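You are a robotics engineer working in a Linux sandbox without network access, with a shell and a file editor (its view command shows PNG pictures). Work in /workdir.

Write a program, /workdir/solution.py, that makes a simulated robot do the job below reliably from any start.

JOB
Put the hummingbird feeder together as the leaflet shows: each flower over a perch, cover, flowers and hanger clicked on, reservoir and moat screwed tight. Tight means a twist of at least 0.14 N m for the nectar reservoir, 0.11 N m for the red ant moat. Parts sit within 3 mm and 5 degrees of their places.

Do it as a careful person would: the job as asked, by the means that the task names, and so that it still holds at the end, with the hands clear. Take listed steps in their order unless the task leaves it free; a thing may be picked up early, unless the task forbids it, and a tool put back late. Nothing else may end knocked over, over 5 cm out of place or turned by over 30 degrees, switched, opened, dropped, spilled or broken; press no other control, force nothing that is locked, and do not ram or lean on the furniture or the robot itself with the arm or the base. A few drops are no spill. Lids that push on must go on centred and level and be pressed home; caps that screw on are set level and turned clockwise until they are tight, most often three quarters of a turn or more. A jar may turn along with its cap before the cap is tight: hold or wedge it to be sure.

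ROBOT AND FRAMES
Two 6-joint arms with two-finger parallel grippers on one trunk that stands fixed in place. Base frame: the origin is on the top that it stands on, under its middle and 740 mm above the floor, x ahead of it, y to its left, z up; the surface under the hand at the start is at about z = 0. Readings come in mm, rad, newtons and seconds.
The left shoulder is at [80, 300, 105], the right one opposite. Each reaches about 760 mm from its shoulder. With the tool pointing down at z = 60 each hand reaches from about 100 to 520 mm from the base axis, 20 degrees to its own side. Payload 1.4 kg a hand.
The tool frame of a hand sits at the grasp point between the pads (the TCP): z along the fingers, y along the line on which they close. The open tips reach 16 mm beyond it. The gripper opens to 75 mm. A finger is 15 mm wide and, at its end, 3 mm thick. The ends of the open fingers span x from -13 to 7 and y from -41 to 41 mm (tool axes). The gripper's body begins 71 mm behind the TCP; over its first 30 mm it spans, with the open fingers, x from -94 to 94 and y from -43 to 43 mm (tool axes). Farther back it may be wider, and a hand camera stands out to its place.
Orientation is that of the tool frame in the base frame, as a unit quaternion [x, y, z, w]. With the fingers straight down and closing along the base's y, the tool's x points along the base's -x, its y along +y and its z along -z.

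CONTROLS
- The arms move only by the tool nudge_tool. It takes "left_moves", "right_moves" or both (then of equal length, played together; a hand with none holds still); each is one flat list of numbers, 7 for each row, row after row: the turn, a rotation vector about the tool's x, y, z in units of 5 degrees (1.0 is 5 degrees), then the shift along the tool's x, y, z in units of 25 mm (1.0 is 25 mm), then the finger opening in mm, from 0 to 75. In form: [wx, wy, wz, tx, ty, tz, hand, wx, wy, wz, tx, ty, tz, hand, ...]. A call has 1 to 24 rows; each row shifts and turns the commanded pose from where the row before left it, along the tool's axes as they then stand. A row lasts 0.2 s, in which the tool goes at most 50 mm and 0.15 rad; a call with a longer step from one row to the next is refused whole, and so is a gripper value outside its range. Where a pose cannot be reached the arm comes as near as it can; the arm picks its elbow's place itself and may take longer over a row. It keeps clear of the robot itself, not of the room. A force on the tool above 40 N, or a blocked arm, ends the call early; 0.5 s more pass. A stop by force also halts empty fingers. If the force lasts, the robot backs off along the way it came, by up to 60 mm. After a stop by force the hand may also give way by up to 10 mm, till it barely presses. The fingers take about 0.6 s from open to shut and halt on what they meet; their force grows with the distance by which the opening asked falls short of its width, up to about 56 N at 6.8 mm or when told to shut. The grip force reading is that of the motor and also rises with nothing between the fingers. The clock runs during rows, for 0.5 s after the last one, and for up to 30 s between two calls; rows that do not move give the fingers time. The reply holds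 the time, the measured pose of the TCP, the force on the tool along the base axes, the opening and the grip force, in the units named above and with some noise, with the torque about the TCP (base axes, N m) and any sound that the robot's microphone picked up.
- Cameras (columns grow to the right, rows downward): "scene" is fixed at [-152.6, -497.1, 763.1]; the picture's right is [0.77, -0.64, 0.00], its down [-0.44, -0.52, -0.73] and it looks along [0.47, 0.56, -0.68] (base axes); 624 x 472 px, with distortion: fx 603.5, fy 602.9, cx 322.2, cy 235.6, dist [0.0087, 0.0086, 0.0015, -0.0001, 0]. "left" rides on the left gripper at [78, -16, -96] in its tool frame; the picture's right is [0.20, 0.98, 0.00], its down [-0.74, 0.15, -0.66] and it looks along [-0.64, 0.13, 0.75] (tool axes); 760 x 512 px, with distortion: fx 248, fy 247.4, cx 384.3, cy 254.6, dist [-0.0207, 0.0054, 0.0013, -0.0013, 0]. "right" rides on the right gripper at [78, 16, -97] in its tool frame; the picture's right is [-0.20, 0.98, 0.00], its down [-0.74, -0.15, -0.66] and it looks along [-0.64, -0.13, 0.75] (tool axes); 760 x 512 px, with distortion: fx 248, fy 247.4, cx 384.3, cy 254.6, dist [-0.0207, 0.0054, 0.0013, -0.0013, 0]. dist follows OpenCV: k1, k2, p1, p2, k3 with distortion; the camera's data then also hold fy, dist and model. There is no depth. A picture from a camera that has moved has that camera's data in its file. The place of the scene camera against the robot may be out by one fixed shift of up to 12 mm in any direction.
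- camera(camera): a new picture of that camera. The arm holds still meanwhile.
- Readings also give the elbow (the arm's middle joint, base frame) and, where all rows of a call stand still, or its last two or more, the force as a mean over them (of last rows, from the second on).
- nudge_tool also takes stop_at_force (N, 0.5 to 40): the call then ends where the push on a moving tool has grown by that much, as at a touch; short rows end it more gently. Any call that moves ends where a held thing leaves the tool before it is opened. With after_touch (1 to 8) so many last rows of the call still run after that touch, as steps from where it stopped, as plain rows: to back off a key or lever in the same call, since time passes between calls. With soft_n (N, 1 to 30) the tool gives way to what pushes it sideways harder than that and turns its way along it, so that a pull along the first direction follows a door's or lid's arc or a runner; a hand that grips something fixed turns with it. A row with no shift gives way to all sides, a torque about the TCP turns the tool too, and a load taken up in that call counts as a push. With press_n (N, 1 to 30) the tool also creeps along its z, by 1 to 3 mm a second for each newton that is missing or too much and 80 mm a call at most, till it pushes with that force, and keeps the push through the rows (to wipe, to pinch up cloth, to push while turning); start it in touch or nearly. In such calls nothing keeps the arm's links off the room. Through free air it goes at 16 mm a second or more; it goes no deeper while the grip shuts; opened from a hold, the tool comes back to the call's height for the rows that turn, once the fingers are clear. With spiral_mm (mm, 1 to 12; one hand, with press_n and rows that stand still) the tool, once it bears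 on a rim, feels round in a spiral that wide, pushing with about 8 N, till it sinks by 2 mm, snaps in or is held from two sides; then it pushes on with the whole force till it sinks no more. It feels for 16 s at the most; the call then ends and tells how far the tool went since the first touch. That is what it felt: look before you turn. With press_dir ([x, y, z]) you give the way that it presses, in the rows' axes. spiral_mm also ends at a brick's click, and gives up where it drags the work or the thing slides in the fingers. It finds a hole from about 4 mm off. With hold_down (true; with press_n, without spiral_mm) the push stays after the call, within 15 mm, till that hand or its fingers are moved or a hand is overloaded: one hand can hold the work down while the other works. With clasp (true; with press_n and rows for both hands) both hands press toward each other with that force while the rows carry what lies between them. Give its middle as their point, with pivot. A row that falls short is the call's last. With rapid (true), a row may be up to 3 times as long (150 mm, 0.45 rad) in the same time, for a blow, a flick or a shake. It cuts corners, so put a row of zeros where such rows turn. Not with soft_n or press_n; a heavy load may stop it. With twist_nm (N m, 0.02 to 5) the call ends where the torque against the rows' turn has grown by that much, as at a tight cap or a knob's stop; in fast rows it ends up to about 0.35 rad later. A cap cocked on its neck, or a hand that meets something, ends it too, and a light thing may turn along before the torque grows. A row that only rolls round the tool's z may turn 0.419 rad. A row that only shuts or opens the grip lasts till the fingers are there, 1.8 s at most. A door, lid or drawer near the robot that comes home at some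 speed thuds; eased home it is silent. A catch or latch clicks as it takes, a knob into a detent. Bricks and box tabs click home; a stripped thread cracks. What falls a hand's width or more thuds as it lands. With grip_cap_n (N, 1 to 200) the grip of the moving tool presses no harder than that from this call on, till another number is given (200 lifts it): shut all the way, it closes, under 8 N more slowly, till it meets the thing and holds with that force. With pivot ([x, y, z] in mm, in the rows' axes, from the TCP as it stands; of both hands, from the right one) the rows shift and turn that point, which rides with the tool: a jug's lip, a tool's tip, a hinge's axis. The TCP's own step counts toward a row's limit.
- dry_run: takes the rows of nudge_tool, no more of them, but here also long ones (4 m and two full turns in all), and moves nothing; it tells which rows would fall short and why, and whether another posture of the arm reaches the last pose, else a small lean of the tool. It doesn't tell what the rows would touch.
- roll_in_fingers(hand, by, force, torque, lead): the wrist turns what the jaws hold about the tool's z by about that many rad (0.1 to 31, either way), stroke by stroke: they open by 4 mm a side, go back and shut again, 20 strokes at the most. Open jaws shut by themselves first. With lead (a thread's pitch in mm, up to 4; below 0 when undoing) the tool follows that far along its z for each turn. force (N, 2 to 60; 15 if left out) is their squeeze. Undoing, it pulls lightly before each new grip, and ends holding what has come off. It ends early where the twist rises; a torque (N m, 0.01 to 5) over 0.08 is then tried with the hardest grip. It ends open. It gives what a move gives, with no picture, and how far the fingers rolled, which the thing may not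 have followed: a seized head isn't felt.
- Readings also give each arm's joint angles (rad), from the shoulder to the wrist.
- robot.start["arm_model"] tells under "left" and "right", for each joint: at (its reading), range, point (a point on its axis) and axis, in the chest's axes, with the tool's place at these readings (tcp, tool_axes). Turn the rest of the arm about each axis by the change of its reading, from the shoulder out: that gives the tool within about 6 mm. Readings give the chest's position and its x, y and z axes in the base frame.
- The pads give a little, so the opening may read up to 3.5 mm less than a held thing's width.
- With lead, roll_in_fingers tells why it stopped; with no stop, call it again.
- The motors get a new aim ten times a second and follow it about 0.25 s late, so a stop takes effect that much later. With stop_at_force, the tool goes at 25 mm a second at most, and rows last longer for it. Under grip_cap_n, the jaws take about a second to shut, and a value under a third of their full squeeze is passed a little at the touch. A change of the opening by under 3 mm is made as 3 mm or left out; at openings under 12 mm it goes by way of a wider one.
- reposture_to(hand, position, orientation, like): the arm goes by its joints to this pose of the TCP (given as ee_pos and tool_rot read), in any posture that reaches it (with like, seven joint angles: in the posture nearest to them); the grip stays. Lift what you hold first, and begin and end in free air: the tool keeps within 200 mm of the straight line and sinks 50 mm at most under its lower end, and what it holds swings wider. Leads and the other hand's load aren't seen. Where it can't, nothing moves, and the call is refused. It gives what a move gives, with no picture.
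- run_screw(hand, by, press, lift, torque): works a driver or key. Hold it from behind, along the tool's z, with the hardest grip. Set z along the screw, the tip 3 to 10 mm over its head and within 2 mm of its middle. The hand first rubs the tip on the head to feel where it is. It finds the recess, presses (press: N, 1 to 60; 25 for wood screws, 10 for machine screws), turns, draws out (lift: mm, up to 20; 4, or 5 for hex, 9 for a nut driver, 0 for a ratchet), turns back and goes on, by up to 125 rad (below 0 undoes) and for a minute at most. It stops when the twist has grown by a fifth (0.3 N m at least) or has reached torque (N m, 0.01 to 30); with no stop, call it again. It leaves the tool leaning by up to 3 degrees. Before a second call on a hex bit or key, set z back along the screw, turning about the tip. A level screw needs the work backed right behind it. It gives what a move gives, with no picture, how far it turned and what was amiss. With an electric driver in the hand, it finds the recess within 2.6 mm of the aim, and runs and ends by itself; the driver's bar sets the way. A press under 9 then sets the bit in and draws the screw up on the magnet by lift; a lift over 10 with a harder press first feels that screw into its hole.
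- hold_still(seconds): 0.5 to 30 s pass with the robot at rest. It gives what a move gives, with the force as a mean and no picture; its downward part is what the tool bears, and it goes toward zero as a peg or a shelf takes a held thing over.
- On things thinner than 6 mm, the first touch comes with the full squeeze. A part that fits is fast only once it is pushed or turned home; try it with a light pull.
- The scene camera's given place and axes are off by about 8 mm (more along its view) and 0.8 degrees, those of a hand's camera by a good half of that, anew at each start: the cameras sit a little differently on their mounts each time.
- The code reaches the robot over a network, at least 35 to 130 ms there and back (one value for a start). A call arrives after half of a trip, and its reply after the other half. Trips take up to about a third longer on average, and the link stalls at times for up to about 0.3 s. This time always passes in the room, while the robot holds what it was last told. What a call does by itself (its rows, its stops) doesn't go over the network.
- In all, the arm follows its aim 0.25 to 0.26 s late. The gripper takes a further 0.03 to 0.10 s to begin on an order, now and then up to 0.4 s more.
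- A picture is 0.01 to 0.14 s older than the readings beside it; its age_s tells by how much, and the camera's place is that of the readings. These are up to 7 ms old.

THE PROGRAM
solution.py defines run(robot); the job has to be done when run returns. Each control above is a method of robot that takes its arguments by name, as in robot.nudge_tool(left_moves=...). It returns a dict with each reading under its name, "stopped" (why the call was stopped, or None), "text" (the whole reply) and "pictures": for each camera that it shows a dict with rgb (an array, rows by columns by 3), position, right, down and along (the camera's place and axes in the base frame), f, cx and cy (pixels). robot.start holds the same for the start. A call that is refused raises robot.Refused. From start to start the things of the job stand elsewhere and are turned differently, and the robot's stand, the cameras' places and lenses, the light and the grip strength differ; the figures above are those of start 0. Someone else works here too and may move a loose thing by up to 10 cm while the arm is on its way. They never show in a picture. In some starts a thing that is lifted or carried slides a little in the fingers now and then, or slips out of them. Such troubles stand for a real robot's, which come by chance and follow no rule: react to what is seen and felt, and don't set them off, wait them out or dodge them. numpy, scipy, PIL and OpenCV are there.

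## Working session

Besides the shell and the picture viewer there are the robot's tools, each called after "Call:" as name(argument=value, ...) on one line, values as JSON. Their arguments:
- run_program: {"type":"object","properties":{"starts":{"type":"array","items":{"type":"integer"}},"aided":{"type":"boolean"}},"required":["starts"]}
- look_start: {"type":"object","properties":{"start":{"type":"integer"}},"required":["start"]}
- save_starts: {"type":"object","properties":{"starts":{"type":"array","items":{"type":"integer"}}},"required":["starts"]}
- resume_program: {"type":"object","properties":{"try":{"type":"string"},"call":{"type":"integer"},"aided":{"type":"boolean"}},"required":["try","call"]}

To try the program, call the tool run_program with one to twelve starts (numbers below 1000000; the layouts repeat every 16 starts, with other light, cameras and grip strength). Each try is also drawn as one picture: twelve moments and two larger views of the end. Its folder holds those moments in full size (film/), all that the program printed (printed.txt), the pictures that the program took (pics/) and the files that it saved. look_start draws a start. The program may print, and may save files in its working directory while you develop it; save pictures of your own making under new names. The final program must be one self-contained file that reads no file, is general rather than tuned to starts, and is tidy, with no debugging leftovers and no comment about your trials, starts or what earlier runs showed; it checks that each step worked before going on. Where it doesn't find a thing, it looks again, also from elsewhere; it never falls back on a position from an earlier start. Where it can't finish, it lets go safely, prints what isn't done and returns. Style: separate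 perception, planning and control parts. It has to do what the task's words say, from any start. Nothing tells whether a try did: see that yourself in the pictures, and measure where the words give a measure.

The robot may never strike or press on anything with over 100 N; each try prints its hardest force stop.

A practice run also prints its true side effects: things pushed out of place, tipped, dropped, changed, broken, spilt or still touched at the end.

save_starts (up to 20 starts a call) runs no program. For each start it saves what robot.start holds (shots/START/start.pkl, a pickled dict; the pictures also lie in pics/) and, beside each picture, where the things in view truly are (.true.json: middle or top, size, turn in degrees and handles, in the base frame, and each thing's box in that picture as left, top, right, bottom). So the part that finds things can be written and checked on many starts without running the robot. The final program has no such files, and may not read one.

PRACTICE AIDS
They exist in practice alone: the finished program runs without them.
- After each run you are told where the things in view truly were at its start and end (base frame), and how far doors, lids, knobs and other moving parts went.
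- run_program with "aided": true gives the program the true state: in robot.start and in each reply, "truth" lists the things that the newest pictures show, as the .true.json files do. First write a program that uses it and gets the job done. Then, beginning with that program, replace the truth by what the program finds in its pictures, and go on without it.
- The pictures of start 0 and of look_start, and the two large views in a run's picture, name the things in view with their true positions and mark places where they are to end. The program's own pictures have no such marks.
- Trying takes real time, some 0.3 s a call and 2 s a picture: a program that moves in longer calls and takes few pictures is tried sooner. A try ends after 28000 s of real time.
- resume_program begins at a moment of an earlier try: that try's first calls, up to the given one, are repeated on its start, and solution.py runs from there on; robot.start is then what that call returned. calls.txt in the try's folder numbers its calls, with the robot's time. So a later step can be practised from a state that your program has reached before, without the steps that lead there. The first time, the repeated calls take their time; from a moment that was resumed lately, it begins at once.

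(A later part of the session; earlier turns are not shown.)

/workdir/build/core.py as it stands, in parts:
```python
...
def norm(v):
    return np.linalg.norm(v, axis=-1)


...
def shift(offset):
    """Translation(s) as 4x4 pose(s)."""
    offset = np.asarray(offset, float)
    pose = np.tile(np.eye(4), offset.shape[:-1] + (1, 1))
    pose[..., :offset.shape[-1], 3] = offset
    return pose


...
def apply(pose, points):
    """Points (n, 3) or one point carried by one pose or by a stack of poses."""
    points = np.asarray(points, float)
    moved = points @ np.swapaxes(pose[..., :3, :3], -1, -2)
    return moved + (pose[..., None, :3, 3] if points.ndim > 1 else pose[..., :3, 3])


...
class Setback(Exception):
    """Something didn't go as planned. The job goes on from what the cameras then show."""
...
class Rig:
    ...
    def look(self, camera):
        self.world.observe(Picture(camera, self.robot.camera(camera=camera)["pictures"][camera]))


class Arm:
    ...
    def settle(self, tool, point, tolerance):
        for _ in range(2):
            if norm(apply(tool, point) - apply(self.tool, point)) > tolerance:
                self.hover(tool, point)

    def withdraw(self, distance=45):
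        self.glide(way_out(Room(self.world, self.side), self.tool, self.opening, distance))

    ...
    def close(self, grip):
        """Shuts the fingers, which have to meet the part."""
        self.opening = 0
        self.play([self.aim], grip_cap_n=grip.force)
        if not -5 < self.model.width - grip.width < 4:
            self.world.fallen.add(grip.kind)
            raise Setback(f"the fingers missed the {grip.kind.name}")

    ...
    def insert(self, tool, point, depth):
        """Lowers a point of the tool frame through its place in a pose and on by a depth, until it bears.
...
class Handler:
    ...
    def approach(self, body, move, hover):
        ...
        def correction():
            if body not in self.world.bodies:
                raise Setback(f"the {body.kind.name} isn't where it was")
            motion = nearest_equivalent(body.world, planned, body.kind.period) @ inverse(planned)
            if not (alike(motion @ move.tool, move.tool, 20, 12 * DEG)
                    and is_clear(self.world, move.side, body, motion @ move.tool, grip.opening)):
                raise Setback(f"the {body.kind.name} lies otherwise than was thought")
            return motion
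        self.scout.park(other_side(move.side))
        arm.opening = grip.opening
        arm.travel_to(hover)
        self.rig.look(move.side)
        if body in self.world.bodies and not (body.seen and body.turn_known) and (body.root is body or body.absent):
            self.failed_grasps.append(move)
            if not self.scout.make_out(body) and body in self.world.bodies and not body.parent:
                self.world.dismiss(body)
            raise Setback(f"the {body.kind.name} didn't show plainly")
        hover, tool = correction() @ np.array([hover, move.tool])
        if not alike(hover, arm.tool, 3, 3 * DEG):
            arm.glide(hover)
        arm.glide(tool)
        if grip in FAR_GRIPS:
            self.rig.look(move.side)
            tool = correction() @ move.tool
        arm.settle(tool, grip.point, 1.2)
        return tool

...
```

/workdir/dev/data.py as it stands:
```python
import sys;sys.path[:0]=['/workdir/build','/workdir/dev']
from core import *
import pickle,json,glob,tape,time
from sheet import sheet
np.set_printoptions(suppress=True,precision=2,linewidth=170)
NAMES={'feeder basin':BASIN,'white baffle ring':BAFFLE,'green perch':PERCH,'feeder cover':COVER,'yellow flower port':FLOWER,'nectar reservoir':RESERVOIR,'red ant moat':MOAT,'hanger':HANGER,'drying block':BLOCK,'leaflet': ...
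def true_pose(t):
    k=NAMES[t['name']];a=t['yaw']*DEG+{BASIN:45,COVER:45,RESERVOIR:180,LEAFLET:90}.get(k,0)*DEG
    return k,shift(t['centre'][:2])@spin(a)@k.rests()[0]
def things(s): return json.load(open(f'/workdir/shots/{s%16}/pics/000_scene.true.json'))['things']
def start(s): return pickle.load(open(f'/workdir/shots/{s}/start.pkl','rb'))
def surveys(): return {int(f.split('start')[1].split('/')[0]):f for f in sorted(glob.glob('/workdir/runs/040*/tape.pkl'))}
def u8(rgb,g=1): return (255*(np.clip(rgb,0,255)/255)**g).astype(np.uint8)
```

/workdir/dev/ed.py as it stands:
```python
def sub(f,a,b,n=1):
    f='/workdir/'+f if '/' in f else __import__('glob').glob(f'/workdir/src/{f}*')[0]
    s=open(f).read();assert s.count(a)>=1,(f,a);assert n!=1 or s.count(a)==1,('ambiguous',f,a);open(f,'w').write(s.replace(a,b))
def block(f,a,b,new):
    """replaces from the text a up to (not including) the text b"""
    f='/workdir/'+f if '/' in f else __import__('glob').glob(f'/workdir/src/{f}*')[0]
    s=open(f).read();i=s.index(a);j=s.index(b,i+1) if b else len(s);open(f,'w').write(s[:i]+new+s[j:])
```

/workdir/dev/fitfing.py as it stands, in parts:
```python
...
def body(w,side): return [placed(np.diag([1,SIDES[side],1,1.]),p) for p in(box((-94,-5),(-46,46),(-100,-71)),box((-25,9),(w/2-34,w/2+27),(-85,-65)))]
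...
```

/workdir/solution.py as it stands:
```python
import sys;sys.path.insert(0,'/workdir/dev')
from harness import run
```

```bash
cd /workdir; cat src/70_control.py
```

```text
# ======================================================================================
# Control
# ======================================================================================

ROW_TIME, MOST_ROWS = 0.2, 24
ROW_UNITS = np.array([5 * DEG] * 3 + [25] * 3)
FRICTION = np.array([0.07, 0.14, 0.16, 0.37, 0.38, 0.35]) * DEG   # how far each joint stops short of its aim
DEADBAND = np.array([0.015, 0.015, 0.02, 0.08, 0.08, 0.08]) * DEG
STIFFNESS = np.array([350, 350, 350, 11, 11, 11])                # of the motors, in N m a radian
TOUCH = 5                                                        # an upward push beyond what friction feigns, in N
STRETCHED = 65 * DEG                                             # with a straighter elbow, yielding moves stray
SNAP, POP = "snap", "pop"                                        # the sounds of a part clicking on and coming off


class Setback(Exception):
    """Something didn't go as planned. The job goes on from what the cameras then show."""


def timed(path, speeds):
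    """Runs of joint angles, one for each row of a call, that go along a path no faster than the speeds."""
    tools = forward(path)
    shifts, turns = np.diff(tools[:, :3, 3], axis=0), np.diff(tools[:, :3, :3], axis=0).reshape(-1, 9)
    lengths = np.maximum(norm(shifts), 265 * norm(turns)) + 1e-6
    stations, legs = np.r_[0, np.cumsum(lengths)], np.diff(path, axis=0) * JOINT_REACH + 1e-9
    limits = np.r_[15, speeds[1:-1] * np.cos(angle_between(legs[:-1], legs[1:])).clip(0.3), 15]
    speeds = np.sqrt(limits ** 2 + 2 * 300 * abs(stations[:, None] - stations)).min(1)
    times = np.r_[0, np.cumsum(2 * lengths / (speeds[:-1] + speeds[1:]))]
    count = int(times[-1] / ROW_TIME) + 1
    if count > MOST_ROWS - 3:
        half = np.clip(np.searchsorted(times, times[-1] / 2), 1, len(path) - 2)
        return timed(path[:half + 1], limits[:half + 1]) + timed(path[half:], limits[half:])
    rows = np.array([np.interp(np.linspace(0, times[-1], count + 1), times, angles) for angles in path.T]).T
    rows[1:-1, 3:] += 0.75 * np.gradient(rows, axis=0)[1:-1, 3:]  # the wrist lags behind the other joints
    return [rows[1:]]


class Rig:
    """The robot, with the world's models kept in step with its replies."""

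    def __init__(self, robot):
        self.robot, self.world, self.reply = robot, World(robot.start), robot.start
        self.sounds = set()  # heard and not yet dealt with
        self.arms = {side: Arm(self, side) for side in SIDES}

    def nudge(self, side, rows, **options):
        try:
            self.reply = self.robot.nudge_tool(**{side + "_moves": np.ravel(rows).tolist()}, **options)
        except self.robot.Refused as reason:
            raise Setback(f"a move was refused: {reason}") from None
        self.sounds |= {sound for sound in (SNAP, POP) if sound in (self.reply.get("heard") or "")}
        for name, model in self.world.arms.items():
            model.move_to(read_joints(name, self.reply))
            model.width = self.reply[name + "_grip_width"]
        return self.reply["stopped"]

    def look(self, camera):
        self.world.observe(Picture(camera, self.robot.camera(camera=camera)["pictures"][camera]))


class Arm:
    """Drives one arm. Its poses and joint angles are true ones; the arm's model turns them into motor angles."""

    def __init__(self, rig, side):
        self.rig, self.world, self.side, self.model = rig, rig.world, side, rig.world.arms[side]
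        self.aim = self.model.motors  # the motor angles that it was last told
        self.opening = 75
        self.force = 0                # with which it bears down

    @property
    def tool(self):
        return self.model.world

    @property
    def held(self):
        return next((body for body in self.world.bodies if body.parent is self.model), None)

    @property
    def load(self):
        """The upward push on the tool."""
        return self.rig.reply.get(self.side + "_mean force", self.rig.reply[self.side + "_wrist_force"])[Z]

    def solve(self, tools):
        q = backward(inverse(self.model.base.world) @ tools)
        if not ((q > JOINT_LOW - 4 * DEG) & (q < JOINT_HIGH + 4 * DEG)).all():
            raise Setback(f"the {self.side} arm can't reach that far")
        return q

    # Rows

    def play(self, aims, yielding=False, **options):
        """Leads the commanded pose through these motor angles, and lets the arm come to rest.

        A yielding move gives way to a hard push from the side, and also ends nearer to its aim.
        """
        aims = np.clip(aims, JOINT_LOW + 0.002, JOINT_HIGH - 0.002)
        if yielding and aims[:, ELBOW].min() > STRETCHED:
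            options["soft_n"] = 30
        tools, twists = forward(np.r_[[self.aim], aims]), []
        for start, end in zip(tools, tools[1:]):
            twist = to_twist(inverse(start) @ end)
            count = int(max(norm(twist[:3]) / 0.147, norm(twist[3:]) / 48)) + 1
            poses = [between(start, end, share) for share in np.linspace(0, 1, count + 1)]
            twists += [to_twist(inverse(a) @ b) for a, b in zip(poses, poses[1:])]
        rows = np.c_[np.r_[twists, np.zeros((2, 6))] / ROW_UNITS, np.full(len(twists) + 2, self.opening)]
        for first in range(0, len(rows), MOST_ROWS):
            stopped = self.rig.nudge(self.side, rows[first:first + MOST_ROWS], **options)
            if stopped:
                self.aim, self.force = self.model.motors, 0
                self.check_hold()
                raise Setback(stopped)
        self.aim = aims[-1]
        self.check_hold()

    def check_hold(self):
        body = self.held
        if body and self.model.width < body.grip.width - 6:
            self.world.forget(body)
            raise Setback(f"the {body.kind.name} slipped out of the fingers")

    def despite_friction(self, path):
        """The aims that bring the joints through these angles."""
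        aims, aim, reached = [], self.aim, self.model.motors
        for angles in path:
            motors = self.model.motors_for(angles)
            moving = abs(motors - reached) > DEADBAND
            aim = np.where(moving, motors + FRICTION * np.sign(motors - reached), aim)
            reached = np.where(moving, motors, reached)
            aims.append(aim)
        return np.array(aims)

    def rebase(self):
        """In free air, the aim can only be as far from the readings as friction lets it be."""
        self.aim = self.model.motors + np.clip(self.aim - self.model.motors, -FRICTION, FRICTION)

    # Moves in free air

    def steer(self, path, **options):
        """Goes through these joint angles. A joint that has moved then trails its aim by all its friction."""
        before, aims = self.model.motors, self.despite_friction(path)
        lag = FRICTION * np.sign(aims[-1] - self.model.motors_for(path[-1]))
        self.play(aims, **options)
        if self.load < TOUCH:
            self.rebase()
            self.aim = np.where(abs(self.model.motors - before) > 3 * DEADBAND, self.model.motors + lag, self.aim)
        if not alike(self.tool, self.model.base.world @ forward(path[-1]), 18, 8 * DEG):
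            raise Setback(f"the {self.side} arm fell short")

    def follow(self, path, speeds, **options):
        for run in timed(path, np.broadcast_to(speeds, len(path))):
            self.steer(run, **options)

    def travel(self, goal):
        """Goes to joint angles by a path that keeps clear of everything. Tells whether there is one."""
        opening = self.model.width if self.held else self.opening
        found = find_path(Room(self.world, self.side), goal, opening, self.world.random)
        if found:
            self.follow(found[0], np.clip(6 * found[1], 25, 220))
        return bool(found)

    def travel_to(self, tool):
        if not any(self.travel(self.solve(tool)) for _ in range(4)):  # each search draws other waypoints
            raise Setback(f"the {self.side} arm has no clear path")

    def glide(self, tool, speed=45):
        """Goes to a pose in a straight line."""
        start = self.tool
        twist = to_twist(inverse(start) @ tool)
        shares = np.linspace(0, 1, int(max(100 * norm(twist[:3]), norm(twist[3:])) / 3) + 3)
        self.follow(self.solve(np.array([between(start, tool, share) for share in shares])), speed, yielding=True)

    def swing(self, tool, angle, centre):
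        """Comes to a pose through an angle round the vertical through a point."""
        self.follow(self.solve(turned(tool, np.linspace(-angle, 0, int(abs(angle) / (3 * DEG)) + 3), centre)), 200)

    def pinpoint(self, tool, point, height=0):
        """Joint angles that bring a point of the tool frame to a height over its place in a pose.

        Wrist joints stick, so those that are about right stay as they are, and the stiff joints make up for it.
        """
        q, angles = self.solve(tool), self.model.angles
        q[3:] = np.where(abs(q - angles)[3:] < 0.45 * DEG, angles[3:], q[3:])
        for _ in range(3):
            frames = self.model.base.world @ link_frames(q)
            reached, twists = apply(frames[6], point), joint_twists(frames)[:, :3]
            lever = twists[3:] + np.cross(twists[:3].T, reached).T
            miss = apply(tool, point) + height * UP - reached
            q[:3] += lever.T @ np.linalg.solve(lever @ lever.T + 100 * np.eye(3), miss)
        return q

    def hover(self, tool, point, height=0):
        """Brings a point of the tool frame to a height over its place in a near pose."""
        start, goal = self.model.angles, self.pinpoint(tool, point, height)
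        self.steer(np.linspace(start, goal, int(norm(forward(goal)[:3, 3] - forward(start)[:3, 3]) / 5) + 2)[1:],
                   yielding=True)

    def settle(self, tool, point, tolerance):
        for _ in range(2):
            if norm(apply(tool, point) - apply(self.tool, point)) > tolerance:
                self.hover(tool, point)

    def withdraw(self, distance=45):
        self.glide(way_out(Room(self.world, self.side), self.tool, self.opening, distance))

    # The fingers

    def close(self, grip):
        """Shuts the fingers, which have to meet the part."""
        self.opening = 0
        self.play([self.aim], grip_cap_n=grip.force)
        if not -5 < self.model.width - grip.width < 4:
            self.world.fallen.add(grip.kind)
            raise Setback(f"the fingers missed the {grip.kind.name}")

    def open(self, opening):
        self.opening, self.force = opening, 0
        self.play([self.aim])
        self.rebase()

    # Moves in touch

    def lean(self, q):
        """Lets the arm come to near joint angles, or as near as what it touches allows."""
        goal, self.force = self.despite_friction([q])[0], 0
        self.play(np.linspace(self.aim, goal, 3)[1:], yielding=True)

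    def ease(self, tool):
        self.lean(self.solve(tool))

    def lower(self, tool):
        """Goes down to a pose and a little beyond, until it bears. Returns how high above the pose that is."""
        height, beyond = self.tool[Z, 3] - tool[Z, 3], 1.8 + self.give
        for asked in np.linspace(height, -beyond, max(int((height + beyond) / 4.5), 0) + 2)[1:]:
            self.ease(raised(tool, asked))
            height = self.tool[Z, 3] - tool[Z, 3]
            if height > asked + 1.7 + 0.7 * self.give:
                break
        return height

    def insert(self, tool, point, depth):
        """Lowers a point of the tool frame through its place in a pose and on by a depth, until it bears.

        Returns how much of the depth is left.
        """
        idle = max(self.load, 0)
        for height in (5, 3, 1.5):
            self.hover(tool, point, height)
            if self.load > idle + TOUCH:
                return depth + height
        self.lean(self.pinpoint(tool, point, -2.3 - self.give))
        sunk = (apply(tool, point) - apply(self.tool, point))[Z]
        return depth - sunk if sunk < 0.8 else self.lower(raised(tool, -depth))

    def seek(self):
        """Feels round for the seat under the part in the hand, with a light push straight down."""
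        self.ease(raised(self.tool, 2))
        self.rig.nudge(self.side, [[0] * 6 + [self.opening]] * 2, press_n=6, spiral_mm=4,
                       press_dir=(-forward(self.aim)[Z, :3]).tolist())
        self.force = max(self.load, 0)
        self.aim = self.model.motors + self.torques(self.model.angles) * self.force / STIFFNESS
        self.check_hold()

    @property
    def give(self):
        """By how many millimetres the motors yield for each newton that pushes the tool up."""
        return 1000 * (self.torques(self.model.angles) ** 2 / STIFFNESS).sum()

    def torques(self, angles, point=(0, 0, 0)):
        """The joint torques for each newton with which a point of the tool frame is pushed down."""
        frames = self.model.base.world @ link_frames(angles)
        return joint_torques(frames, apply(frames[6], point), -UP)

    def loaded_tool(self, point):
        """Where the tool is, given that the joints bend under the push."""
        angles = self.model.angles
        bends = self.model.compliance * self.torques(angles, point) * self.force
        return self.model.base.world @ forward(angles - bends)

    def bear(self, force, attitude, point, turn=0.0, lead=0.0):
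        """Pushes straight down at a point of the tool frame, with the tool turned like a given pose.

        With a turn, the tool also goes round the vertical through the point and follows a thread down.
        """
        contact = apply(self.loaded_tool(point), point)
        start = shift(contact - apply(attitude, point)) @ attitude
        angles = np.linspace(0, turn, int(abs(turn) / (4.5 * DEG)) + 2)[1:]
        aims = [self.model.motors_for(q) + (self.model.compliance + 1 / STIFFNESS) * self.torques(q, point) * force
                for q in self.solve(raised(turned(start, angles, contact), angles * lead / (2 * np.pi)))]
        self.play(aims if turn else np.linspace(self.aim, aims[0], 5)[[1, 2, 3, 4, 4]])
        self.force = force

    @property
    def twist(self):
        """The torque about the vertical on the tool."""
        return abs(self.rig.reply[self.side + "_wrist_torque"][Z])
```

```bash
cd /workdir; python3 - <<'E'
import sys
sys.path.insert(0,'/workdir/dev')
from ed import *
sub('80', """            self.rig.look(move.side)
            tool = correction() @ move.tool
        arm.settle(tool, grip.point, 1.2)
""", """            self.rig.look(move.side)
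            tool = shift(apply(correction() @ move.tool, grip.point) - apply(arm.tool, grip.point)) @ arm.tool
        arm.settle(tool, grip.point, 1.2)
""")
sub('80', """        self.failed_grasps.append(move)
        arm.close(grip)
""", """        self.failed_grasps.append(move)
        if norm(apply(tool, grip.point) - apply(arm.tool, grip.point)) > 7:
            arm.withdraw()
            raise Setback(f"the fingers don't get round the {body.kind.name}")
        arm.close(grip)
""")
E
python3 dev/build.py final; awk 'length>120' solution.py | wc -l; wc -l solution.py; sed -n 1,40p solution.py; grep -n -i "open(\|truth\|debug\|todo\|start [0-9]\|trial\|pickle\|import " solution.py; cp solution.py dev/versions/058.py; cat dev/build.py
```

```text
3090 lines
0
3090 solution.py
"""Assemble the hummingbird feeder with two arms.

Parts of the program, in this order:
  models      geometry, the shapes of the parts, the kinematics of the arms
  perception  colour search, edge fitting, and a filter that keeps parts and arms calibrated
  planning    collision checks, grasps and regrasps, paths, viewpoints, the work spot
  control     joint-space motion, gripping, lowering, pressing, turning
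  task        the steps of the leaflet, each with its check and its recovery

Lengths are in mm, forces in N, torques in N m, angles in rad unless a name says degrees.
"""
from dataclasses import dataclass, replace
from functools import cached_property, lru_cache, partial

import cv2
import numpy as np
from scipy.sparse.csgraph import dijkstra
from scipy.spatial import ConvexHull, cKDTree
from scipy.spatial.distance import cdist
from scipy.spatial.transform import Rotation


# ======================================================================================
# Models: geometry
# ======================================================================================

DEG = np.pi / 180
X, Y, Z = 0, 1, 2
UP = np.array([0.0, 0.0, 1.0])


def norm(v):
    return np.linalg.norm(v, axis=-1)


def wrap(angle, period=2 * np.pi):
    return (angle + period / 2) % period - period / 2


def shift(offset):
12:from dataclasses import dataclass, replace
13:from functools import cached_property, lru_cache, partial
15:import cv2
16:import numpy as np
17:from scipy.sparse.csgraph import dijkstra
18:from scipy.spatial import ConvexHull, cKDTree
19:from scipy.spatial.distance import cdist
20:from scipy.spatial.transform import Rotation
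2432:    def open(self, opening):
2624:        arm.open(opening)
3064:            arm.open(grip.opening)
import glob,sys
parts=[open(f).read().rstrip('\n') for f in sorted(glob.glob('/workdir/src/[0-9]*.py'))]
src='\n\n\n'.join(parts)+'\n'
open('/workdir/build/core.py','w').write(src)
if len(sys.argv)>1 and sys.argv[1]=='final': open('/workdir/solution.py','w').write(src)
print(src.count('\n'),'lines')
```

```bash
cd /workdir; sed -n 1,40p dev/mock.py; ls runs | tail -30; df -h /workdir | tail -1
```

```text
import sys;sys.path.insert(0,'/workdir/dev')
from data import *
import core,collections,traceback,io,contextlib
def layout(s):
    T={}
    for c in('scene','left','right'):
        for t in json.load(open(f'/workdir/shots/{s}/pics/000_{c}.true.json'))['things']: T[(t['name'],tuple(t['centre']))]=t
    try:
        for t in json.load(open(f'/workdir/dev/extra{s}.json')): T[(t['name'],tuple(t['centre']))]=t
    except FileNotFoundError: pass
    return [true_pose(t) for t in T.values()]
class Robot:
    class Refused(Exception): pass
    def __init__(s,k):
        s.start=start(k);s.q={x:read_joints(x,s.start) for x in SIDES};s.w=dict.fromkeys(SIDES,75.);s.calls=0;s.pics=0;s.time=0;s.heard=None;s.twist=0;s.job=None;s.worst=(99,);s.log=[];s.screwed=collections.Counter()
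    def nudge_tool(s,left_moves=None,right_moves=None,**kw):
        side='left' if left_moves else 'right';rows=np.reshape(left_moves or right_moves,(-1,7));assert len(rows)<=24 and np.isfinite(rows).all()
        P=forward(s.q[side]);Q=[]
        for r in rows:
            tw=r[:6]*ROW_UNITS;assert norm(tw[:3])<=.15 and norm(tw[3:])<=50 and 0<=r[6]<=75;P=P@from_twist(tw);Q.append(backward(P));assert np.isfinite(Q[-1]).all()
        s.q[side]=Q[-1];w=s.job.world;arm=w.arms[side];tool=arm.base.world@forward(Q[-1]+arm.errors(Q[-1]))
        near=min(((norm(apply(b.world,g.height*UP)-apply(tool,g.point)),i,b,g) for i,b in enumerate(w.bodies) if b.kind in GRIPS for g in GRIPS[b.kind]+tuple(g for g in FAR_GRIPS if g.kind is b.kind)+((TOP_GRIPS[b.kind],) if b.kind in TOP_GRIPS else ())),key=lambda x:x[0])
        if rows[-1,6]==0:
            if s.w[side]!=getattr(s,'held'+side,None): s.w[side]=near[3].width if near[0]<6 else 0;setattr(s,'held'+side,s.w[side])
        else: s.w[side]=rows[-1,6];setattr(s,'held'+side,None)
        if len(Q)>6:
            room=Room(w,side,without=[near[2]] if near[0]<30 and not s.job.arms[side].held else []);Q=np.array(Q);c=room.clearance(Q+arm.errors(Q[-1]),s.w[side]);m=c.least[2:-4].min()
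            if m<s.worst[0] and m<min(c.least[0],c.least[-1])-1: s.worst=(round(m,1),s.calls,side)
        s.calls+=1;s.time+=len(rows)*.2+.6;d=dict(stopped=None,heard=s.heard);s.heard=None
        for x,q in s.q.items():
            g=-SIDES[x];d[x+'_joint angles']=[g*q[0],q[1],0,q[2],q[3],g*q[4]+np.pi/2,g*q[5]];d[x+'_ee_pos']=(nominal_base(x)@forward(q))[:3,3];d[x+'_grip_width']=s.w[x];d[x+'_wrist_force']=[0,0,0];d[x+'_wrist_torque']=[0,0,s.twist]
        return d
def simulate(k,verbose=False):
    T=layout(k);r=Robot(k);stats=collections.Counter();times=collections.Counter()
    def observe(w,pic):
        if not w.bodies:
            for kind,P in T:
                b=Body(w.belief,kind);w.bodies.append(b);b.anchor(None,P,ON_TABLE);b.confirmed=b.turn_known=True
                w.floor.extend(apply(P,kind.shape.vertices),0 if kind is LEAFLET else 35)
        for b in w.bodies: b.seen=True
054_start40
054_start41
054_start43
054_start44
054_start45
054_start47
055_start50
055_start57
056_start48
056_start49
056_start51
056_start52
056_start53
056_start55
056_start56
056_start58
056_start59
056_start60
056_start62
056_start63
057_start56
057_start59
057_start65
057_start67
057_start69
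057_start73
057_start75
057_start76
057_start78
057_start79
/dev/vda        252G   19G   63G  23% /
```

```bash
cd /workdir; sed -n 40,80p dev/mock.py | cut -c1-220; ls runs | sed 's/.*start//' | sort -n | uniq | tr '\n' ' '; (timeout 500 python3 dev/mock.py 0 3 2>&1 | tail -12 | cut -c1-250)
```

```text
        for b in w.bodies: b.seen=True
    World.observe=observe;World.uncertainty=lambda *a:.3
    def look(rig,cam): r.pics+=1;observe(rig.world,None)
    Rig.look=look
    def bear(a,force,attitude,point,turn=0.,lead=0.):
        BEAR(a,0,attitude,point,turn,lead)
        if force>=20: a.rig.sounds.add('snap')
        if turn:
            key='res' if a.tool[2,3]<170 else 'moat';r.screwed[key]-=turn;a.rig.reply[a.side+'_wrist_torque']=[0,0,.4 if r.screwed[key]>{'res':2,'moat':3}[key]*2*np.pi else .05]
    Arm.bear=bear;Arm.despite_friction=lambda a,path:np.array([a.model.motors_for(q) for q in path])
    def lower(a,tool): LOWER(a,tool);a.ease(tool);return 0
    Arm.lower=lower;Arm.insert=lambda a,tool,point,depth:a.lower(raised(tool,-depth))
    ev=[]
    def wrapm(cls,name,f):
        def g(self,*a,**kw):
            if f: ev.append(f(self,*a));verbose and print(r.calls,ev[-1],file=sys.stderr)
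            t=time.time()
            try: return ORIG[cls,name](self,*a,**kw)
            finally: times[name]+=time.time()-t
        ORIG.setdefault((cls,name),getattr(cls,name));setattr(cls,name,g)
    tilt=lambda m:f'{m.side[0].upper()}{np.arccos(-m.tool[2,2])/DEG:.0f}'
    wrapm(Handler,'take',lambda h,b,m:f'{b.kind.name[:3]}:{tilt(m)}');wrapm(Handler,'set_down',lambda h,b,m:f'v{tilt(m)}');wrapm(Handler,'stow',lambda h,b,*a:'STOW')
    wrapm(Job,'put_on',lambda j,st,b,m,seat:f'>{tilt(m)}');wrapm(Job,'grasp_on_top',lambda j,b,m:f'top{tilt(m) if m else None}')
    wrapm(Router,'pick',None);wrapm(Router,'place',None);wrapm(Arm,'travel',None)
    t0=time.time();job=r.job=Job(r);out=io.StringIO()
    with contextlib.redirect_stdout(out):
        try: job.run()
        except Exception: print(traceback.format_exc()[-900:])
    msgs=collections.Counter(out.getvalue().strip().split('\n'))
    print(f'L{k} {time.time()-t0:.0f}s calls {r.calls} pics {r.pics} sim {r.time:.0f}s worst {r.worst} site {None if job.site is None else job.site[:2,3]}',{a:round(b) for a,b in times.items() if a in('pick','place','tra
    for m,n in msgs.items():
        if 'put together' not in m: print('   !',n,m)
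    return job
BEAR,LOWER,ORIG=Arm.bear,Arm.lower,{}
if __name__=='__main__':
    for k in map(int,sys.argv[1].split(',')): simulate(k,len(sys.argv)>2)
0 1 2 3 4 5 6 7 8 9 10 11 12 14 18 20 21 23 26 30 32 33 35 38 40 41 43 44 45 47 48 49 50 51 52 53 55 56 57 58 59 60 62 63 65 67 69 73 75 76 78 79 273 >R10
289 res:R22
293 >R74
306 topL20
370 moa:R28
376 >R28
388 topL28
490 han:R17
495 >R84
508 topR28
L0 90s calls 524 pics 126 sim 1206s worst (np.float64(11.1), 388, 'right') site [270.  10.] {'travel': 63, 'pick': 19, 'place': 1}
   STOW res:Rnan vR0 bas:L0 vL0 baf:L20 >L20 cov:L0 >L0 per:L0 >L0 per:R28 >R28 per:L30 vL30 per:L10 >L10 per:R36 vR36 per:R0 >R0 flo:L0 >L0 flo:R0 >R0 flo:L10 >L10 flo:R10 >R10 res:R22 >R74 topL20 moa:R28 >R28 topL28 han:R17 >R84 topR28
```

Call:
run_program(starts=[80,81,82,83,84,85,86,87,88,89], aided=false)

```text
start 80: the program ran to its end; ended at 1474 s after 688 calls; force stops 0; side effects: none; picture: runs/058_start80/film.png
truly, at the start (base frame, mm): feeder basin middle [250.0, 21.0, 13.0], turned -64.0 degrees; white baffle ring middle [422.0, 457.0, 9.0], turned -120.0 degrees; green perch middle [169.0, 316.0, 10.0], turned 160.0 degrees; green perch middle [328.0, 389.0, 10.0], turned 97.0 degrees; green perch middle [349.0, -336.0, 10.0], turned 141.0 degrees; green perch middle [431.0, 35.0, 10.0], turned -166.0 degrees; feeder cover middle [364.0, 266.0, 15.0], turned -87.0 degrees; yellow flower port middle [219.0, 187.0, 11.0], turned -86.0 degrees; yellow flower port middle [419.0, 105.0, 11.0], turned -137.0 degrees; yellow flower port middle [360.0, -244.0, 11.0], turned -26.0 degrees; nectar reservoir middle [155.0, -69.0, 29.0], turned -58.0 degrees; red ant moat middle [445.0, -286.0, 20.0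], turned -120.0 degrees; hanger middle [447.0, -42.0, 8.0], turned 2.0 degrees; drying block middle [410.0, -150.0, 13.0], turned -90.0 degrees; leaflet middle [614.0, 20.0, 133.0], turned -90.0 degrees
truly, at the end (base frame, mm): feeder basin middle [226.0, 26.0, 13.0], turned 94.0 degrees; white baffle ring middle [227.0, 26.0, 13.0], turned -24.0 degrees; green perch middle [290.0, 99.0, 14.0], turned 49.0 degrees; green perch middle [162.0, -48.0, 14.0], turned -131.0 degrees; green perch middle [300.0, -38.0, 14.0], turned -41.0 degrees; green perch middle [153.0, 90.0, 14.0], turned 139.0 degrees; feeder cover middle [226.0, 26.0, 34.0], turned 4.0 degrees; yellow flower port middle [259.0, 63.0, 41.0], turned 116.0 degrees; yellow flower port middle [194.0, -11.0, 41.0], turned -85.0 degrees; yellow flower port middle [263.0, -7.0, 42.0], turned 67.0 degrees; yellow flower port middle [189.0, 58.0, 42.0], turned -39.0 degrees; nectar reservoir middle [226.0, 26.0, 107.0], turned 120.0 degrees; red ant moat middle [226.0, 26.0, 189.0], turned 176.0 degrees; hanger middle [226.0, 26.0, 229.0], turned -165.0 degrees; drying block middle [410.0, -150.0, 13.0], turned -90.0 degrees
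The feeder is put together.

start 81: the program ran to its end; ended at 1620 s after 744 calls; force stops 0; side effects: none; picture: runs/058_start81/film.png
truly, at the start (base frame, mm): feeder basin middle [371.0, 39.0, 13.0], turned 85.0 degrees; white baffle ring middle [202.0, 350.0, 9.0], turned 52.0 degrees; green perch middle [262.0, 474.0, 10.0], turned 130.0 degrees; green perch middle [197.0, 209.0, 10.0], turned -141.0 degrees; green perch middle [276.0, -252.0, 10.0], turned -179.0 degrees; feeder cover middle [357.0, 274.0, 15.0], turned 6.0 degrees; yellow flower port middle [423.0, 160.0, 11.0], turned -155.0 degrees; yellow flower port middle [115.0, -177.0, 11.0], turned 41.0 degrees; yellow flower port middle [471.0, -306.0, 11.0], turned 128.0 degrees; yellow flower port middle [231.0, 132.0, 11.0], turned 110.0 degrees; nectar reservoir middle [402.0, -343.0, 28.0], turned -103.0 degrees; red ant moat middle [481.0, -220.0, 20.0], turned -100.0 degrees; hanger middle [483.0, 250.0, 8.0], turned -97.0 degrees; drying block middle [460.0, -100.0, 13.0], turned -90.0 degrees; leaflet middle [664.0, 70.0, 133.0], turned -90.0 degrees
truly, at the end (base frame, mm): feeder basin middle [303.0, 41.0, 13.0], turned 171.0 degrees; green perch middle [246.0, 120.0, 14.0], turned 126.0 degrees; green perch middle [382.0, 98.0, 14.0], turned 36.0 degrees; green perch middle [361.0, -38.0, 14.0], turned -54.0 degrees; green perch middle [224.0, -16.0, 14.0], turned -144.0 degrees; feeder cover middle [303.0, 41.0, 34.0], turned -10.0 degrees; yellow flower port middle [343.0, 69.0, 41.0], turned -5.0 degrees; yellow flower port middle [331.0, 1.0, 41.0], turned 134.0 degrees; yellow flower port middle [263.0, 13.0, 41.0], turned 86.0 degrees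; yellow flower port middle [275.0, 81.0, 41.0], turned -140.0 degrees; nectar reservoir middle [303.0, 41.0, 107.0], turned 130.0 degrees; red ant moat middle [303.0, 41.0, 189.0], turned -75.0 degrees; hanger middle [303.0, 41.0, 229.0], turned -159.0 degrees; drying block middle [460.0, -100.0, 13.0], turned -90.0 degrees
Trying again: the fingers missed the perch.
The feeder is put together.

start 82: the program ran to its end; ended at 1487 s after 717 calls; force stops 0; side effects: none; picture: runs/058_start82/film.png
truly, at the start (base frame, mm): feeder basin middle [314.0, -204.0, 13.0], turned -180.0 degrees; white baffle ring middle [157.0, -186.0, 9.0], turned -79.0 degrees; green perch middle [139.0, 99.0, 10.0], turned -38.0 degrees; green perch middle [451.0, 212.0, 10.0], turned 80.0 degrees; green perch middle [81.0, -445.0, 10.0], turned 22.0 degrees; green perch middle [541.0, -446.0, 10.0], turned -80.0 degrees; feeder cover middle [406.0, 51.0, 15.0], turned -97.0 degrees; yellow flower port middle [159.0, -83.0, 11.0], turned -35.0 degrees; yellow flower port middle [274.0, -363.0, 11.0], turned 137.0 degrees; yellow flower port middle [253.0, -100.0, 11.0], turned -9.0 degrees; yellow flower port middle [176.0, -308.0, 11.0], turned -62.0 degrees; nectar reservoir middle [327.0, -576.0, 29.0], turned -34.0 degrees; red ant moat middle [449.0, -163.0, 20.0], turned 38.0 degrees; hanger middle [329.0, -76.0, 8.0], turned 2.0 degrees; drying block middle [410.0, -350.0, 13.0], turned -90.0 degrees; leaflet middle [614.0, -180.0, 133.0], turned -90.0 degrees
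truly, at the end (base frame, mm): feeder basin middle [315.0, 37.0, 13.0], turned 84.0 degrees; white baffle ring middle [315.0, 36.0, 13.0], turned 4.0 degrees; green perch middle [254.0, 113.0, 14.0], turned 129.0 degrees; green perch middle [377.0, -39.0, 14.0], turned -51.0 degrees; green perch middle [239.0, -25.0, 14.0], turned -141.0 degrees; green perch middle [391.0, 98.0, 14.0], turned 39.0 degrees; feeder cover middle [315.0, 37.0, 34.0], turned 174.0 degrees; yellow flower port middle [285.0, 75.0, 41.0], turned -133.0 degrees; yellow flower port middle [277.0, 6.0, 41.0], turned 133.0 degrees; yellow flower port middle [354.0, 67.0, 41.0], turned -88.0 degrees; yellow flower port middle [346.0, -1.0, 41.0], turned -167.0 degrees; nectar reservoir middle [315.0, 37.0, 107.0], turned 92.0 degrees; red ant moat middle [315.0, 37.0, 189.0], turned -48.0 degrees; hanger middle [315.0, 37.0, 229.0], turned 114.0 degrees; drying block middle [410.0, -350.0, 13.0], turned -90.0 degrees; leaflet middle [614.0, -180.0, 133.0], turned -90.0 degrees
The feeder is put together.

start 83: the program ran to its end; ended at 1317 s after 608 calls; force stops 0; side effects: none; picture: runs/058_start83/film.png
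truly, at the start (base frame, mm): feeder basin middle [263.0, -73.0, 13.0], turned 61.0 degrees; white baffle ring middle [501.0, -208.0, 9.0], turned 172.0 degrees; green perch middle [224.0, 364.0, 10.0], turned 14.0 degrees; green perch middle [179.0, 188.0, 10.0], turned 50.0 degrees; green perch middle [401.0, -391.0, 10.0], turned 128.0 degrees; green perch middle [309.0, -529.0, 10.0], turned 42.0 degrees; feeder cover middle [407.0, 154.0, 15.0], turned 107.0 degrees; yellow flower port middle [255.0, -304.0, 11.0], turned 51.0 degrees; yellow flower port middle [177.0, -404.0, 11.0], turned 18.0 degrees; yellow flower port middle [314.0, -251.0, 11.0], turned 108.0 degrees; yellow flower port middle [481.0, -19.0, 11.0], turned -14.0 degrees; nectar reservoir middle [489.0, -365.0, 29.0], turned 84.0 degrees; red ant moat middle [623.0, -413.0, 20.0], turned 161.0 degrees; hanger middle [460.0, -89.0, 8.0], turned 117.0 degrees; drying block middle [460.0, -300.0, 13.0], turned -90.0 degrees; leaflet middle [664.0, -130.0, 133.0], turned -90.0 degrees
truly, at the end (base frame, mm): feeder basin middle [276.0, -20.0, 13.0], turned -92.0 degrees; green perch middle [204.0, -87.0, 14.0], turned -137.0 degrees; green perch middle [346.0, 47.0, 14.0], turned 43.0 degrees; green perch middle [343.0, -91.0, 14.0], turned -47.0 degrees; feeder cover middle [276.0, -20.0, 34.0], turned 88.0 degrees; yellow flower port middle [309.0, -55.0, 41.0], turned 5.0 degrees; yellow flower port middle [311.0, 14.0, 41.0], turned 152.0 degrees; yellow flower port middle [242.0, 16.0, 41.0], turned -85.0 degrees; yellow flower port middle [263.0, -56.0, 42.0], turned -54.0 degrees; nectar reservoir middle [489.0, -365.0, 29.0], turned 84.0 degrees; red ant moat middle [623.0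, -413.0, 20.0], turned 161.0 degrees; hanger middle [460.0, -89.0, 8.0], turned 117.0 degrees; drying block middle [460.0, -300.0, 13.0], turned -90.0 degrees; leaflet middle [664.0, -130.0, 133.0], turned -90.0 degrees
Trying again: the flower is no longer on the feeder.
Trying again: the flower wouldn't go onto its seat.
Trying again: no flower in sight.
Trying again: no flower in sight.
Trying again: no flower in sight.
Trying again: no flower in sight.
Trying again: no flower in sight.
Trying again: no flower in sight.
Trying again: no flower in sight.
Trying again: no flower in sight.
Trying again: no flower in sight.
Trying again: no flower in sight.
Trying again: no flower in sight.
Trying again: no flower in sight.
Trying again: no flower in sight.
Trying again: no flower in sight.
Giving up: no flower in sight. Not done: flower, reservoir, moat, hanger.

start 84: the program ran to its end; ended at 1519 s after 702 calls; force stops 0; side effects: none; picture: runs/058_start84/film.png
truly, at the start (base frame, mm): feeder basin middle [422.0, 68.0, 13.0], turned 2.0 degrees; white baffle ring middle [205.0, 199.0, 9.0], turned 176.0 degrees; green perch middle [248.0, 330.0, 10.0], turned -98.0 degrees; green perch middle [287.0, 492.0, 10.0], turned 3.0 degrees; green perch middle [432.0, -394.0, 10.0], turned -50.0 degrees; green perch middle [332.0, -291.0, 10.0], turned 117.0 degrees; feeder cover middle [588.0, 364.0, 15.0], turned -161.0 degrees; yellow flower port middle [443.0, -237.0, 11.0], turned -141.0 degrees; yellow flower port middle [477.0, -54.0, 11.0], turned -85.0 degrees; yellow flower port middle [139.0, -88.0, 11.0], turned -62.0 degrees; yellow flower port middle [323.0, -113.0, 11.0], turned 134.0 degrees; nectar reservoir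 middle [234.0, 2.0, 29.0], turned 16.0 degrees; red ant moat middle [357.0, -216.0, 20.0], turned -20.0 degrees; hanger middle [281.0, 121.0, 8.0], turned -105.0 degrees; drying block middle [460.0, -150.0, 13.0], turned -90.0 degrees; leaflet middle [660.0, 25.0, 133.0], turned -91.0 degrees
truly, at the end (base frame, mm): feeder basin middle [243.0, 2.0, 13.0], turned -98.0 degrees; green perch middle [303.0, -75.0, 14.0], turned -53.0 degrees; green perch middle [321.0, 62.0, 14.0], turned 37.0 degrees; feeder cover middle [243.0, 2.0, 34.0], turned 83.0 degrees; yellow flower port middle [273.0, -37.0, 42.0], turned 43.0 degrees; nectar reservoir middle [243.0, 2.0, 107.0], turned -26.0 degrees; red ant moat middle [243.0, 2.0, 189.0], turned 13.0 degrees; hanger middle [243.0, 2.0, 229.0], turned -158.0 degrees; drying block middle [460.0, -150.0, 13.0], turned -90.0 degrees
The feeder is put together.

start 85: the program ran to its end; ended at 1422 s after 670 calls; force stops 0; side effects: none; picture: runs/058_start85/film.png
truly, at the start (base frame, mm): feeder basin middle [332.0, -14.0, 13.0], turned -94.0 degrees; white baffle ring middle [307.0, 214.0, 9.0], turned 155.0 degrees; green perch middle [495.0, 65.0, 10.0], turned 79.0 degrees; green perch middle [344.0, 437.0, 10.0], turned -78.0 degrees; green perch middle [142.0, -243.0, 10.0], turned -77.0 degrees; feeder cover middle [497.0, 467.0, 15.0], turned -127.0 degrees; yellow flower port middle [387.0, -356.0, 11.0], turned 127.0 degrees; yellow flower port middle [276.0, -307.0, 11.0], turned -122.0 degrees; yellow flower port middle [497.0, -362.0, 11.0], turned 151.0 degrees; yellow flower port middle [275.0, 115.0, 11.0], turned -108.0 degrees; nectar reservoir middle [452.0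, -119.0, 28.0], turned -85.0 degrees; red ant moat middle [584.0, -359.0, 20.0], turned -84.0 degrees; hanger middle [128.0, -62.0, 8.0], turned -92.0 degrees; drying block middle [460.0, -200.0, 13.0], turned -90.0 degrees; leaflet middle [662.0, -18.0, 133.0], turned -91.0 degrees
truly, at the end (base frame, mm): feeder basin middle [306.0, -5.0, 13.0], turned 177.0 degrees; white baffle ring middle [306.0, -6.0, 13.0], turned -36.0 degrees; green perch middle [372.0, -77.0, 14.0], turned -48.0 degrees; green perch middle [240.0, 67.0, 14.0], turned 132.0 degrees; green perch middle [378.0, 61.0, 14.0], turned 42.0 degrees; green perch middle [234.0, -71.0, 14.0], turned -138.0 degrees; feeder cover middle [306.0, -5.0, 34.0], turned 177.0 degrees; yellow flower port middle [343.0, 28.0, 41.0], turned 176.0 degrees; yellow flower port middle [270.0, -38.0, 42.0], turned -123.0 degrees; yellow flower port middle [273.0, 31.0, 42.0], turned 116.0 degrees; yellow flower port middle [339.0, -41.0, 41.0], turned -167.0 degrees; nectar reservoir middle [306.0, -5.0, 107.0], turned 141.0 degrees; red ant moat middle [306.0, -5.0, 189.0], turned -85.0 degrees; hanger middle [306.0, -5.0, 229.0], turned -23.0 degrees; drying block middle [460.0, -200.0, 13.0], turned -90.0 degrees
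The feeder is put together.

start 86: the program ran to its end; ended at 1548 s after 704 calls; force stops 0; side effects: none; picture: runs/058_start86/film.png
truly, at the start (base frame, mm): feeder basin middle [350.0, -30.0, 13.0], turned -90.0 degrees; white baffle ring middle [174.0, 327.0, 9.0], turned -5.0 degrees; green perch middle [324.0, 451.0, 10.0], turned -96.0 degrees; green perch middle [545.0, 325.0, 10.0], turned -169.0 degrees; green perch middle [565.0, -212.0, 10.0], turned -178.0 degrees; green perch middle [283.0, -320.0, 10.0], turned 60.0 degrees; feeder cover middle [425.0, 208.0, 15.0], turned -88.0 degrees; yellow flower port middle [169.0, -71.0, 11.0], turned -65.0 degrees; yellow flower port middle [237.0, -409.0, 11.0], turned -22.0 degrees; yellow flower port middle [238.0, -224.0, 11.0], turned 162.0 degrees; yellow flower port middle [249.0, 130.0, 11.0], turned 70.0 degrees; nectar reservoir middle [596.0, -333.0, 29.0], turned -177.0 degrees; red ant moat middle [686.0, -269.0, 20.0], turned 22.0 degrees; hanger middle [334.0, 98.0, 8.0], turned 89.0 degrees; drying block middle [460.0, -200.0, 13.0], turned -90.0 degrees; leaflet middle [660.0, 49.0, 133.0], turned -88.0 degrees
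truly, at the end (base frame, mm): feeder basin middle [283.0, -3.0, 13.0], turned 54.0 degrees; green perch middle [187.0, -19.0, 14.0], turned -171.0 degrees; green perch middle [379.0, 13.0, 14.0], turned 9.0 degrees; green perch middle [299.0, -99.0, 14.0], turned -81.0 degrees; green perch middle [267.0, 94.0, 14.0], turned 99.0 degrees; feeder cover middle [283.0, -3.0, 34.0], turned 54.0 degrees; yellow flower port middle [331.0, 5.0, 42.0], turned 52.0 degrees; yellow flower port middle [291.0, -51.0, 41.0], turned 45.0 degrees; yellow flower port middle [275.0, 45.0, 41.0], turned 96.0 degrees; yellow flower port middle [235.0, -11.0, 41.0], turned 64.0 degrees; nectar reservoir middle [283.0, -3.0, 107.0], turned -45.0 degrees; red ant moat middle [283.0, -3.0, 189.0], turned -140.0 degrees; hanger middle [283.0, -3.0, 229.0], turned -37.0 degrees; drying block middle [460.0, -200.0, 13.0], turned -90.0 degrees
The feeder is put together.

start 87: the program ran to its end; ended at 1318 s after 587 calls; force stops 0; side effects: none; picture: runs/058_start87/film.png
truly, at the start (base frame, mm): feeder basin middle [275.0, 17.0, 13.0], turned -167.0 degrees; white baffle ring middle [102.0, 109.0, 9.0], turned -64.0 degrees; green perch middle [181.0, 258.0, 10.0], turned 146.0 degrees; green perch middle [552.0, 349.0, 10.0], turned -131.0 degrees; green perch middle [210.0, -396.0, 10.0], turned -130.0 degrees; green perch middle [418.0, -94.0, 10.0], turned -76.0 degrees; feeder cover middle [442.0, 209.0, 15.0], turned -95.0 degrees; yellow flower port middle [516.0, -287.0, 11.0], turned -113.0 degrees; yellow flower port middle [208.0, -148.0, 11.0], turned -103.0 degrees; yellow flower port middle [516.0, -345.0, 11.0], turned -176.0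 degrees; yellow flower port middle [295.0, -169.0, 11.0], turned -116.0 degrees; nectar reservoir middle [358.0, -300.0, 29.0], turned 66.0 degrees; red ant moat middle [363.0, -175.0, 20.0], turned -46.0 degrees; hanger middle [460.0, 16.0, 8.0], turned -152.0 degrees; drying block middle [460.0, -200.0, 13.0], turned -90.0 degrees; leaflet middle [653.0, -64.0, 133.0], turned -90.0 degrees
truly, at the end (base frame, mm): feeder basin middle [289.0, 7.0, 13.0], turned 179.0 degrees; green perch middle [359.0, 75.0, 14.0], turned 44.0 degrees; green perch middle [221.0, 77.0, 14.0], turned 134.0 degrees; green perch middle [357.0, -63.0, 14.0], turned -46.0 degrees; feeder cover middle [289.0, 7.0, 34.0], turned 89.0 degrees; yellow flower port middle [254.0, -27.0, 41.0], turned -98.0 degrees; yellow flower port middle [255.0, 42.0, 41.0], turned -129.0 degrees; yellow flower port middle [451.0, -328.0, 11.0], turned -57.0 degrees; yellow flower port middle [323.0, -28.0, 41.0], turned -103.0 degrees; nectar reservoir middle [274.0, -299.0, 29.0], turned 90.0 degrees; red ant moat middle [363.0, -175.0, 20.0], turned -46.0 degrees; hanger middle [460.0, 16.0, 8.0], turned -152.0 degrees; drying block middle [460.0, -200.0, 13.0], turned -90.0 degrees
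Trying again: the perch lies otherwise than was thought.
Trying again: the flower slipped out of the fingers.
Trying again: no flower in sight.
Trying again: no flower in sight.
Trying again: the reservoir slipped out of the fingers.
Trying again: the flower didn't show plainly.
Trying again: no flower in sight.
Trying again: the flower didn't show plainly.
Trying again: no flower in sight.
Trying again: the flower didn't show plainly.
Trying again: the flower didn't show plainly.
Trying again: no flower in sight.
Trying again: no flower in sight.
Trying again: the flower didn't show plainly.
Trying again: no flower in sight.
Trying again: the flower didn't show plainly.
Trying again: no flower in sight.
Giving up: no flower in sight. Not done: flower, reservoir, moat, hanger.

start 88: the program ran to its end; ended at 1531 s after 717 calls; force stops 0; side effects: none; picture: runs/058_start88/film.png
truly, at the start (base frame, mm): feeder basin middle [261.0, 261.0, 13.0], turned -114.0 degrees; white baffle ring middle [382.0, 425.0, 9.0], turned 151.0 degrees; green perch middle [536.0, 602.0, 10.0], turned 76.0 degrees; green perch middle [422.0, 607.0, 10.0], turned 164.0 degrees; green perch middle [273.0, -1.0, 10.0], turned -37.0 degrees; green perch middle [403.0, 291.0, 10.0], turned 40.0 degrees; feeder cover middle [124.0, 636.0, 15.0], turned 14.0 degrees; yellow flower port middle [375.0, -170.0, 11.0], turned 170.0 degrees; yellow flower port middle [236.0, 130.0, 11.0], turned -98.0 degrees; yellow flower port middle [183.0, -93.0, 11.0], turned -161.0 degrees; yellow flower port middle [529.0, 4.0, 11.0], turned 170.0 degrees; nectar reservoir middle [389.0, 70.0, 29.0], turned 168.0 degrees; red ant moat middle [608.0, 7.0, 20.0], turned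 -57.0 degrees; hanger middle [486.0, 296.0, 8.0], turned 125.0 degrees; drying block middle [478.0, 126.0, 13.0], turned -80.0 degrees; leaflet middle [664.0, 270.0, 133.0], turned -90.0 degrees
truly, at the end (base frame, mm): feeder basin middle [300.0, 14.0, 13.0], turned -111.0 degrees; green perch middle [259.0, 103.0, 14.0], turned 114.0 degrees; green perch middle [389.0, 55.0, 14.0], turned 24.0 degrees; green perch middle [211.0, -26.0, 14.0], turned -156.0 degrees; green perch middle [340.0, -75.0, 14.0], turned -66.0 degrees; feeder cover middle [300.0, 14.0, 34.0], turned 159.0 degrees; yellow flower port middle [255.0, -6.0, 41.0], turned -34.0 degrees; yellow flower port middle [320.0, -30.0, 41.0], turned 109.0 degrees; yellow flower port middle [280.0, 59.0, 42.0], turned 67.0 degrees; yellow flower port middle [344.0, 35.0, 42.0], turned 17.0 degrees; nectar reservoir middle [300.0, 14.0, 107.0], turned 78.0 degrees; red ant moat middle [300.0, 14.0, 189.0], turned -50.0 degrees; hanger middle [300.0, 14.0, 229.0], turned 102.0 degrees; drying block middle [478.0, 126.0, 13.0], turned -80.0 degrees; leaflet middle [664.0, 270.0, 133.0], turned -90.0 degrees
The feeder is put together.

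start 89: the program ran to its end; ended at 1651 s after 735 calls; force stops 0; side effects: none; picture: runs/058_start89/film.png
truly, at the start (base frame, mm): feeder basin middle [350.0, 70.0, 13.0], turned -90.0 degrees; white baffle ring middle [348.0, 521.0, 9.0], turned 178.0 degrees; green perch middle [177.0, 113.0, 10.0], turned -166.0 degrees; green perch middle [496.0, 301.0, 10.0], turned -30.0 degrees; green perch middle [107.0, -53.0, 10.0], turned 43.0 degrees; green perch middle [379.0, -227.0, 10.0], turned -69.0 degrees; feeder cover middle [236.0, 318.0, 15.0], turned 58.0 degrees; yellow flower port middle [453.0, 176.0, 11.0], turned 81.0 degrees; yellow flower port middle [514.0, 107.0, 11.0], turned -37.0 degrees; yellow flower port middle [203.0, -1.0, 11.0], turned -108.0 degrees; nectar reservoir middle [321.0, -82.0, 29.0], turned 82.0 degrees; red ant moat middle [541.0, -280.0, 20.0], turned 37.0 degrees; hanger middle [620.0, 431.0, 8.0], turned 54.0 degrees; drying block middle [439.0, -98.0, 13.0], turned -87.0 degrees; leaflet middle [664.0, 70.0, 133.0], turned -90.0 degrees
truly, at the end (base frame, mm): feeder basin middle [236.0, 19.0, 13.0], turned -72.0 degrees; green perch middle [323.0, -25.0, 14.0], turned -27.0 degrees; green perch middle [149.0, 64.0, 14.0], turned 153.0 degrees; green perch middle [280.0, 106.0, 14.0], turned 63.0 degrees; feeder cover middle [236.0, 19.0, 34.0], turned 107.0 degrees; yellow flower port middle [193.0, 42.0, 41.0], turned -175.0 degrees; yellow flower port middle [279.0, -4.0, 42.0], turned -81.0 degrees; yellow flower port middle [213.0, -24.0, 41.0], turned 71.0 degrees; yellow flower port middle [259.0, 63.0, 41.0], turned -149.0 degrees; nectar reservoir middle [236.0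, 19.0, 107.0], turned 10.0 degrees; red ant moat middle [236.0, 19.0, 189.0], turned 5.0 degrees; hanger middle [236.0, 19.0, 229.0], turned -149.0 degrees; drying block middle [439.0, -98.0, 13.0], turned -87.0 degrees
The feeder is put together.
```

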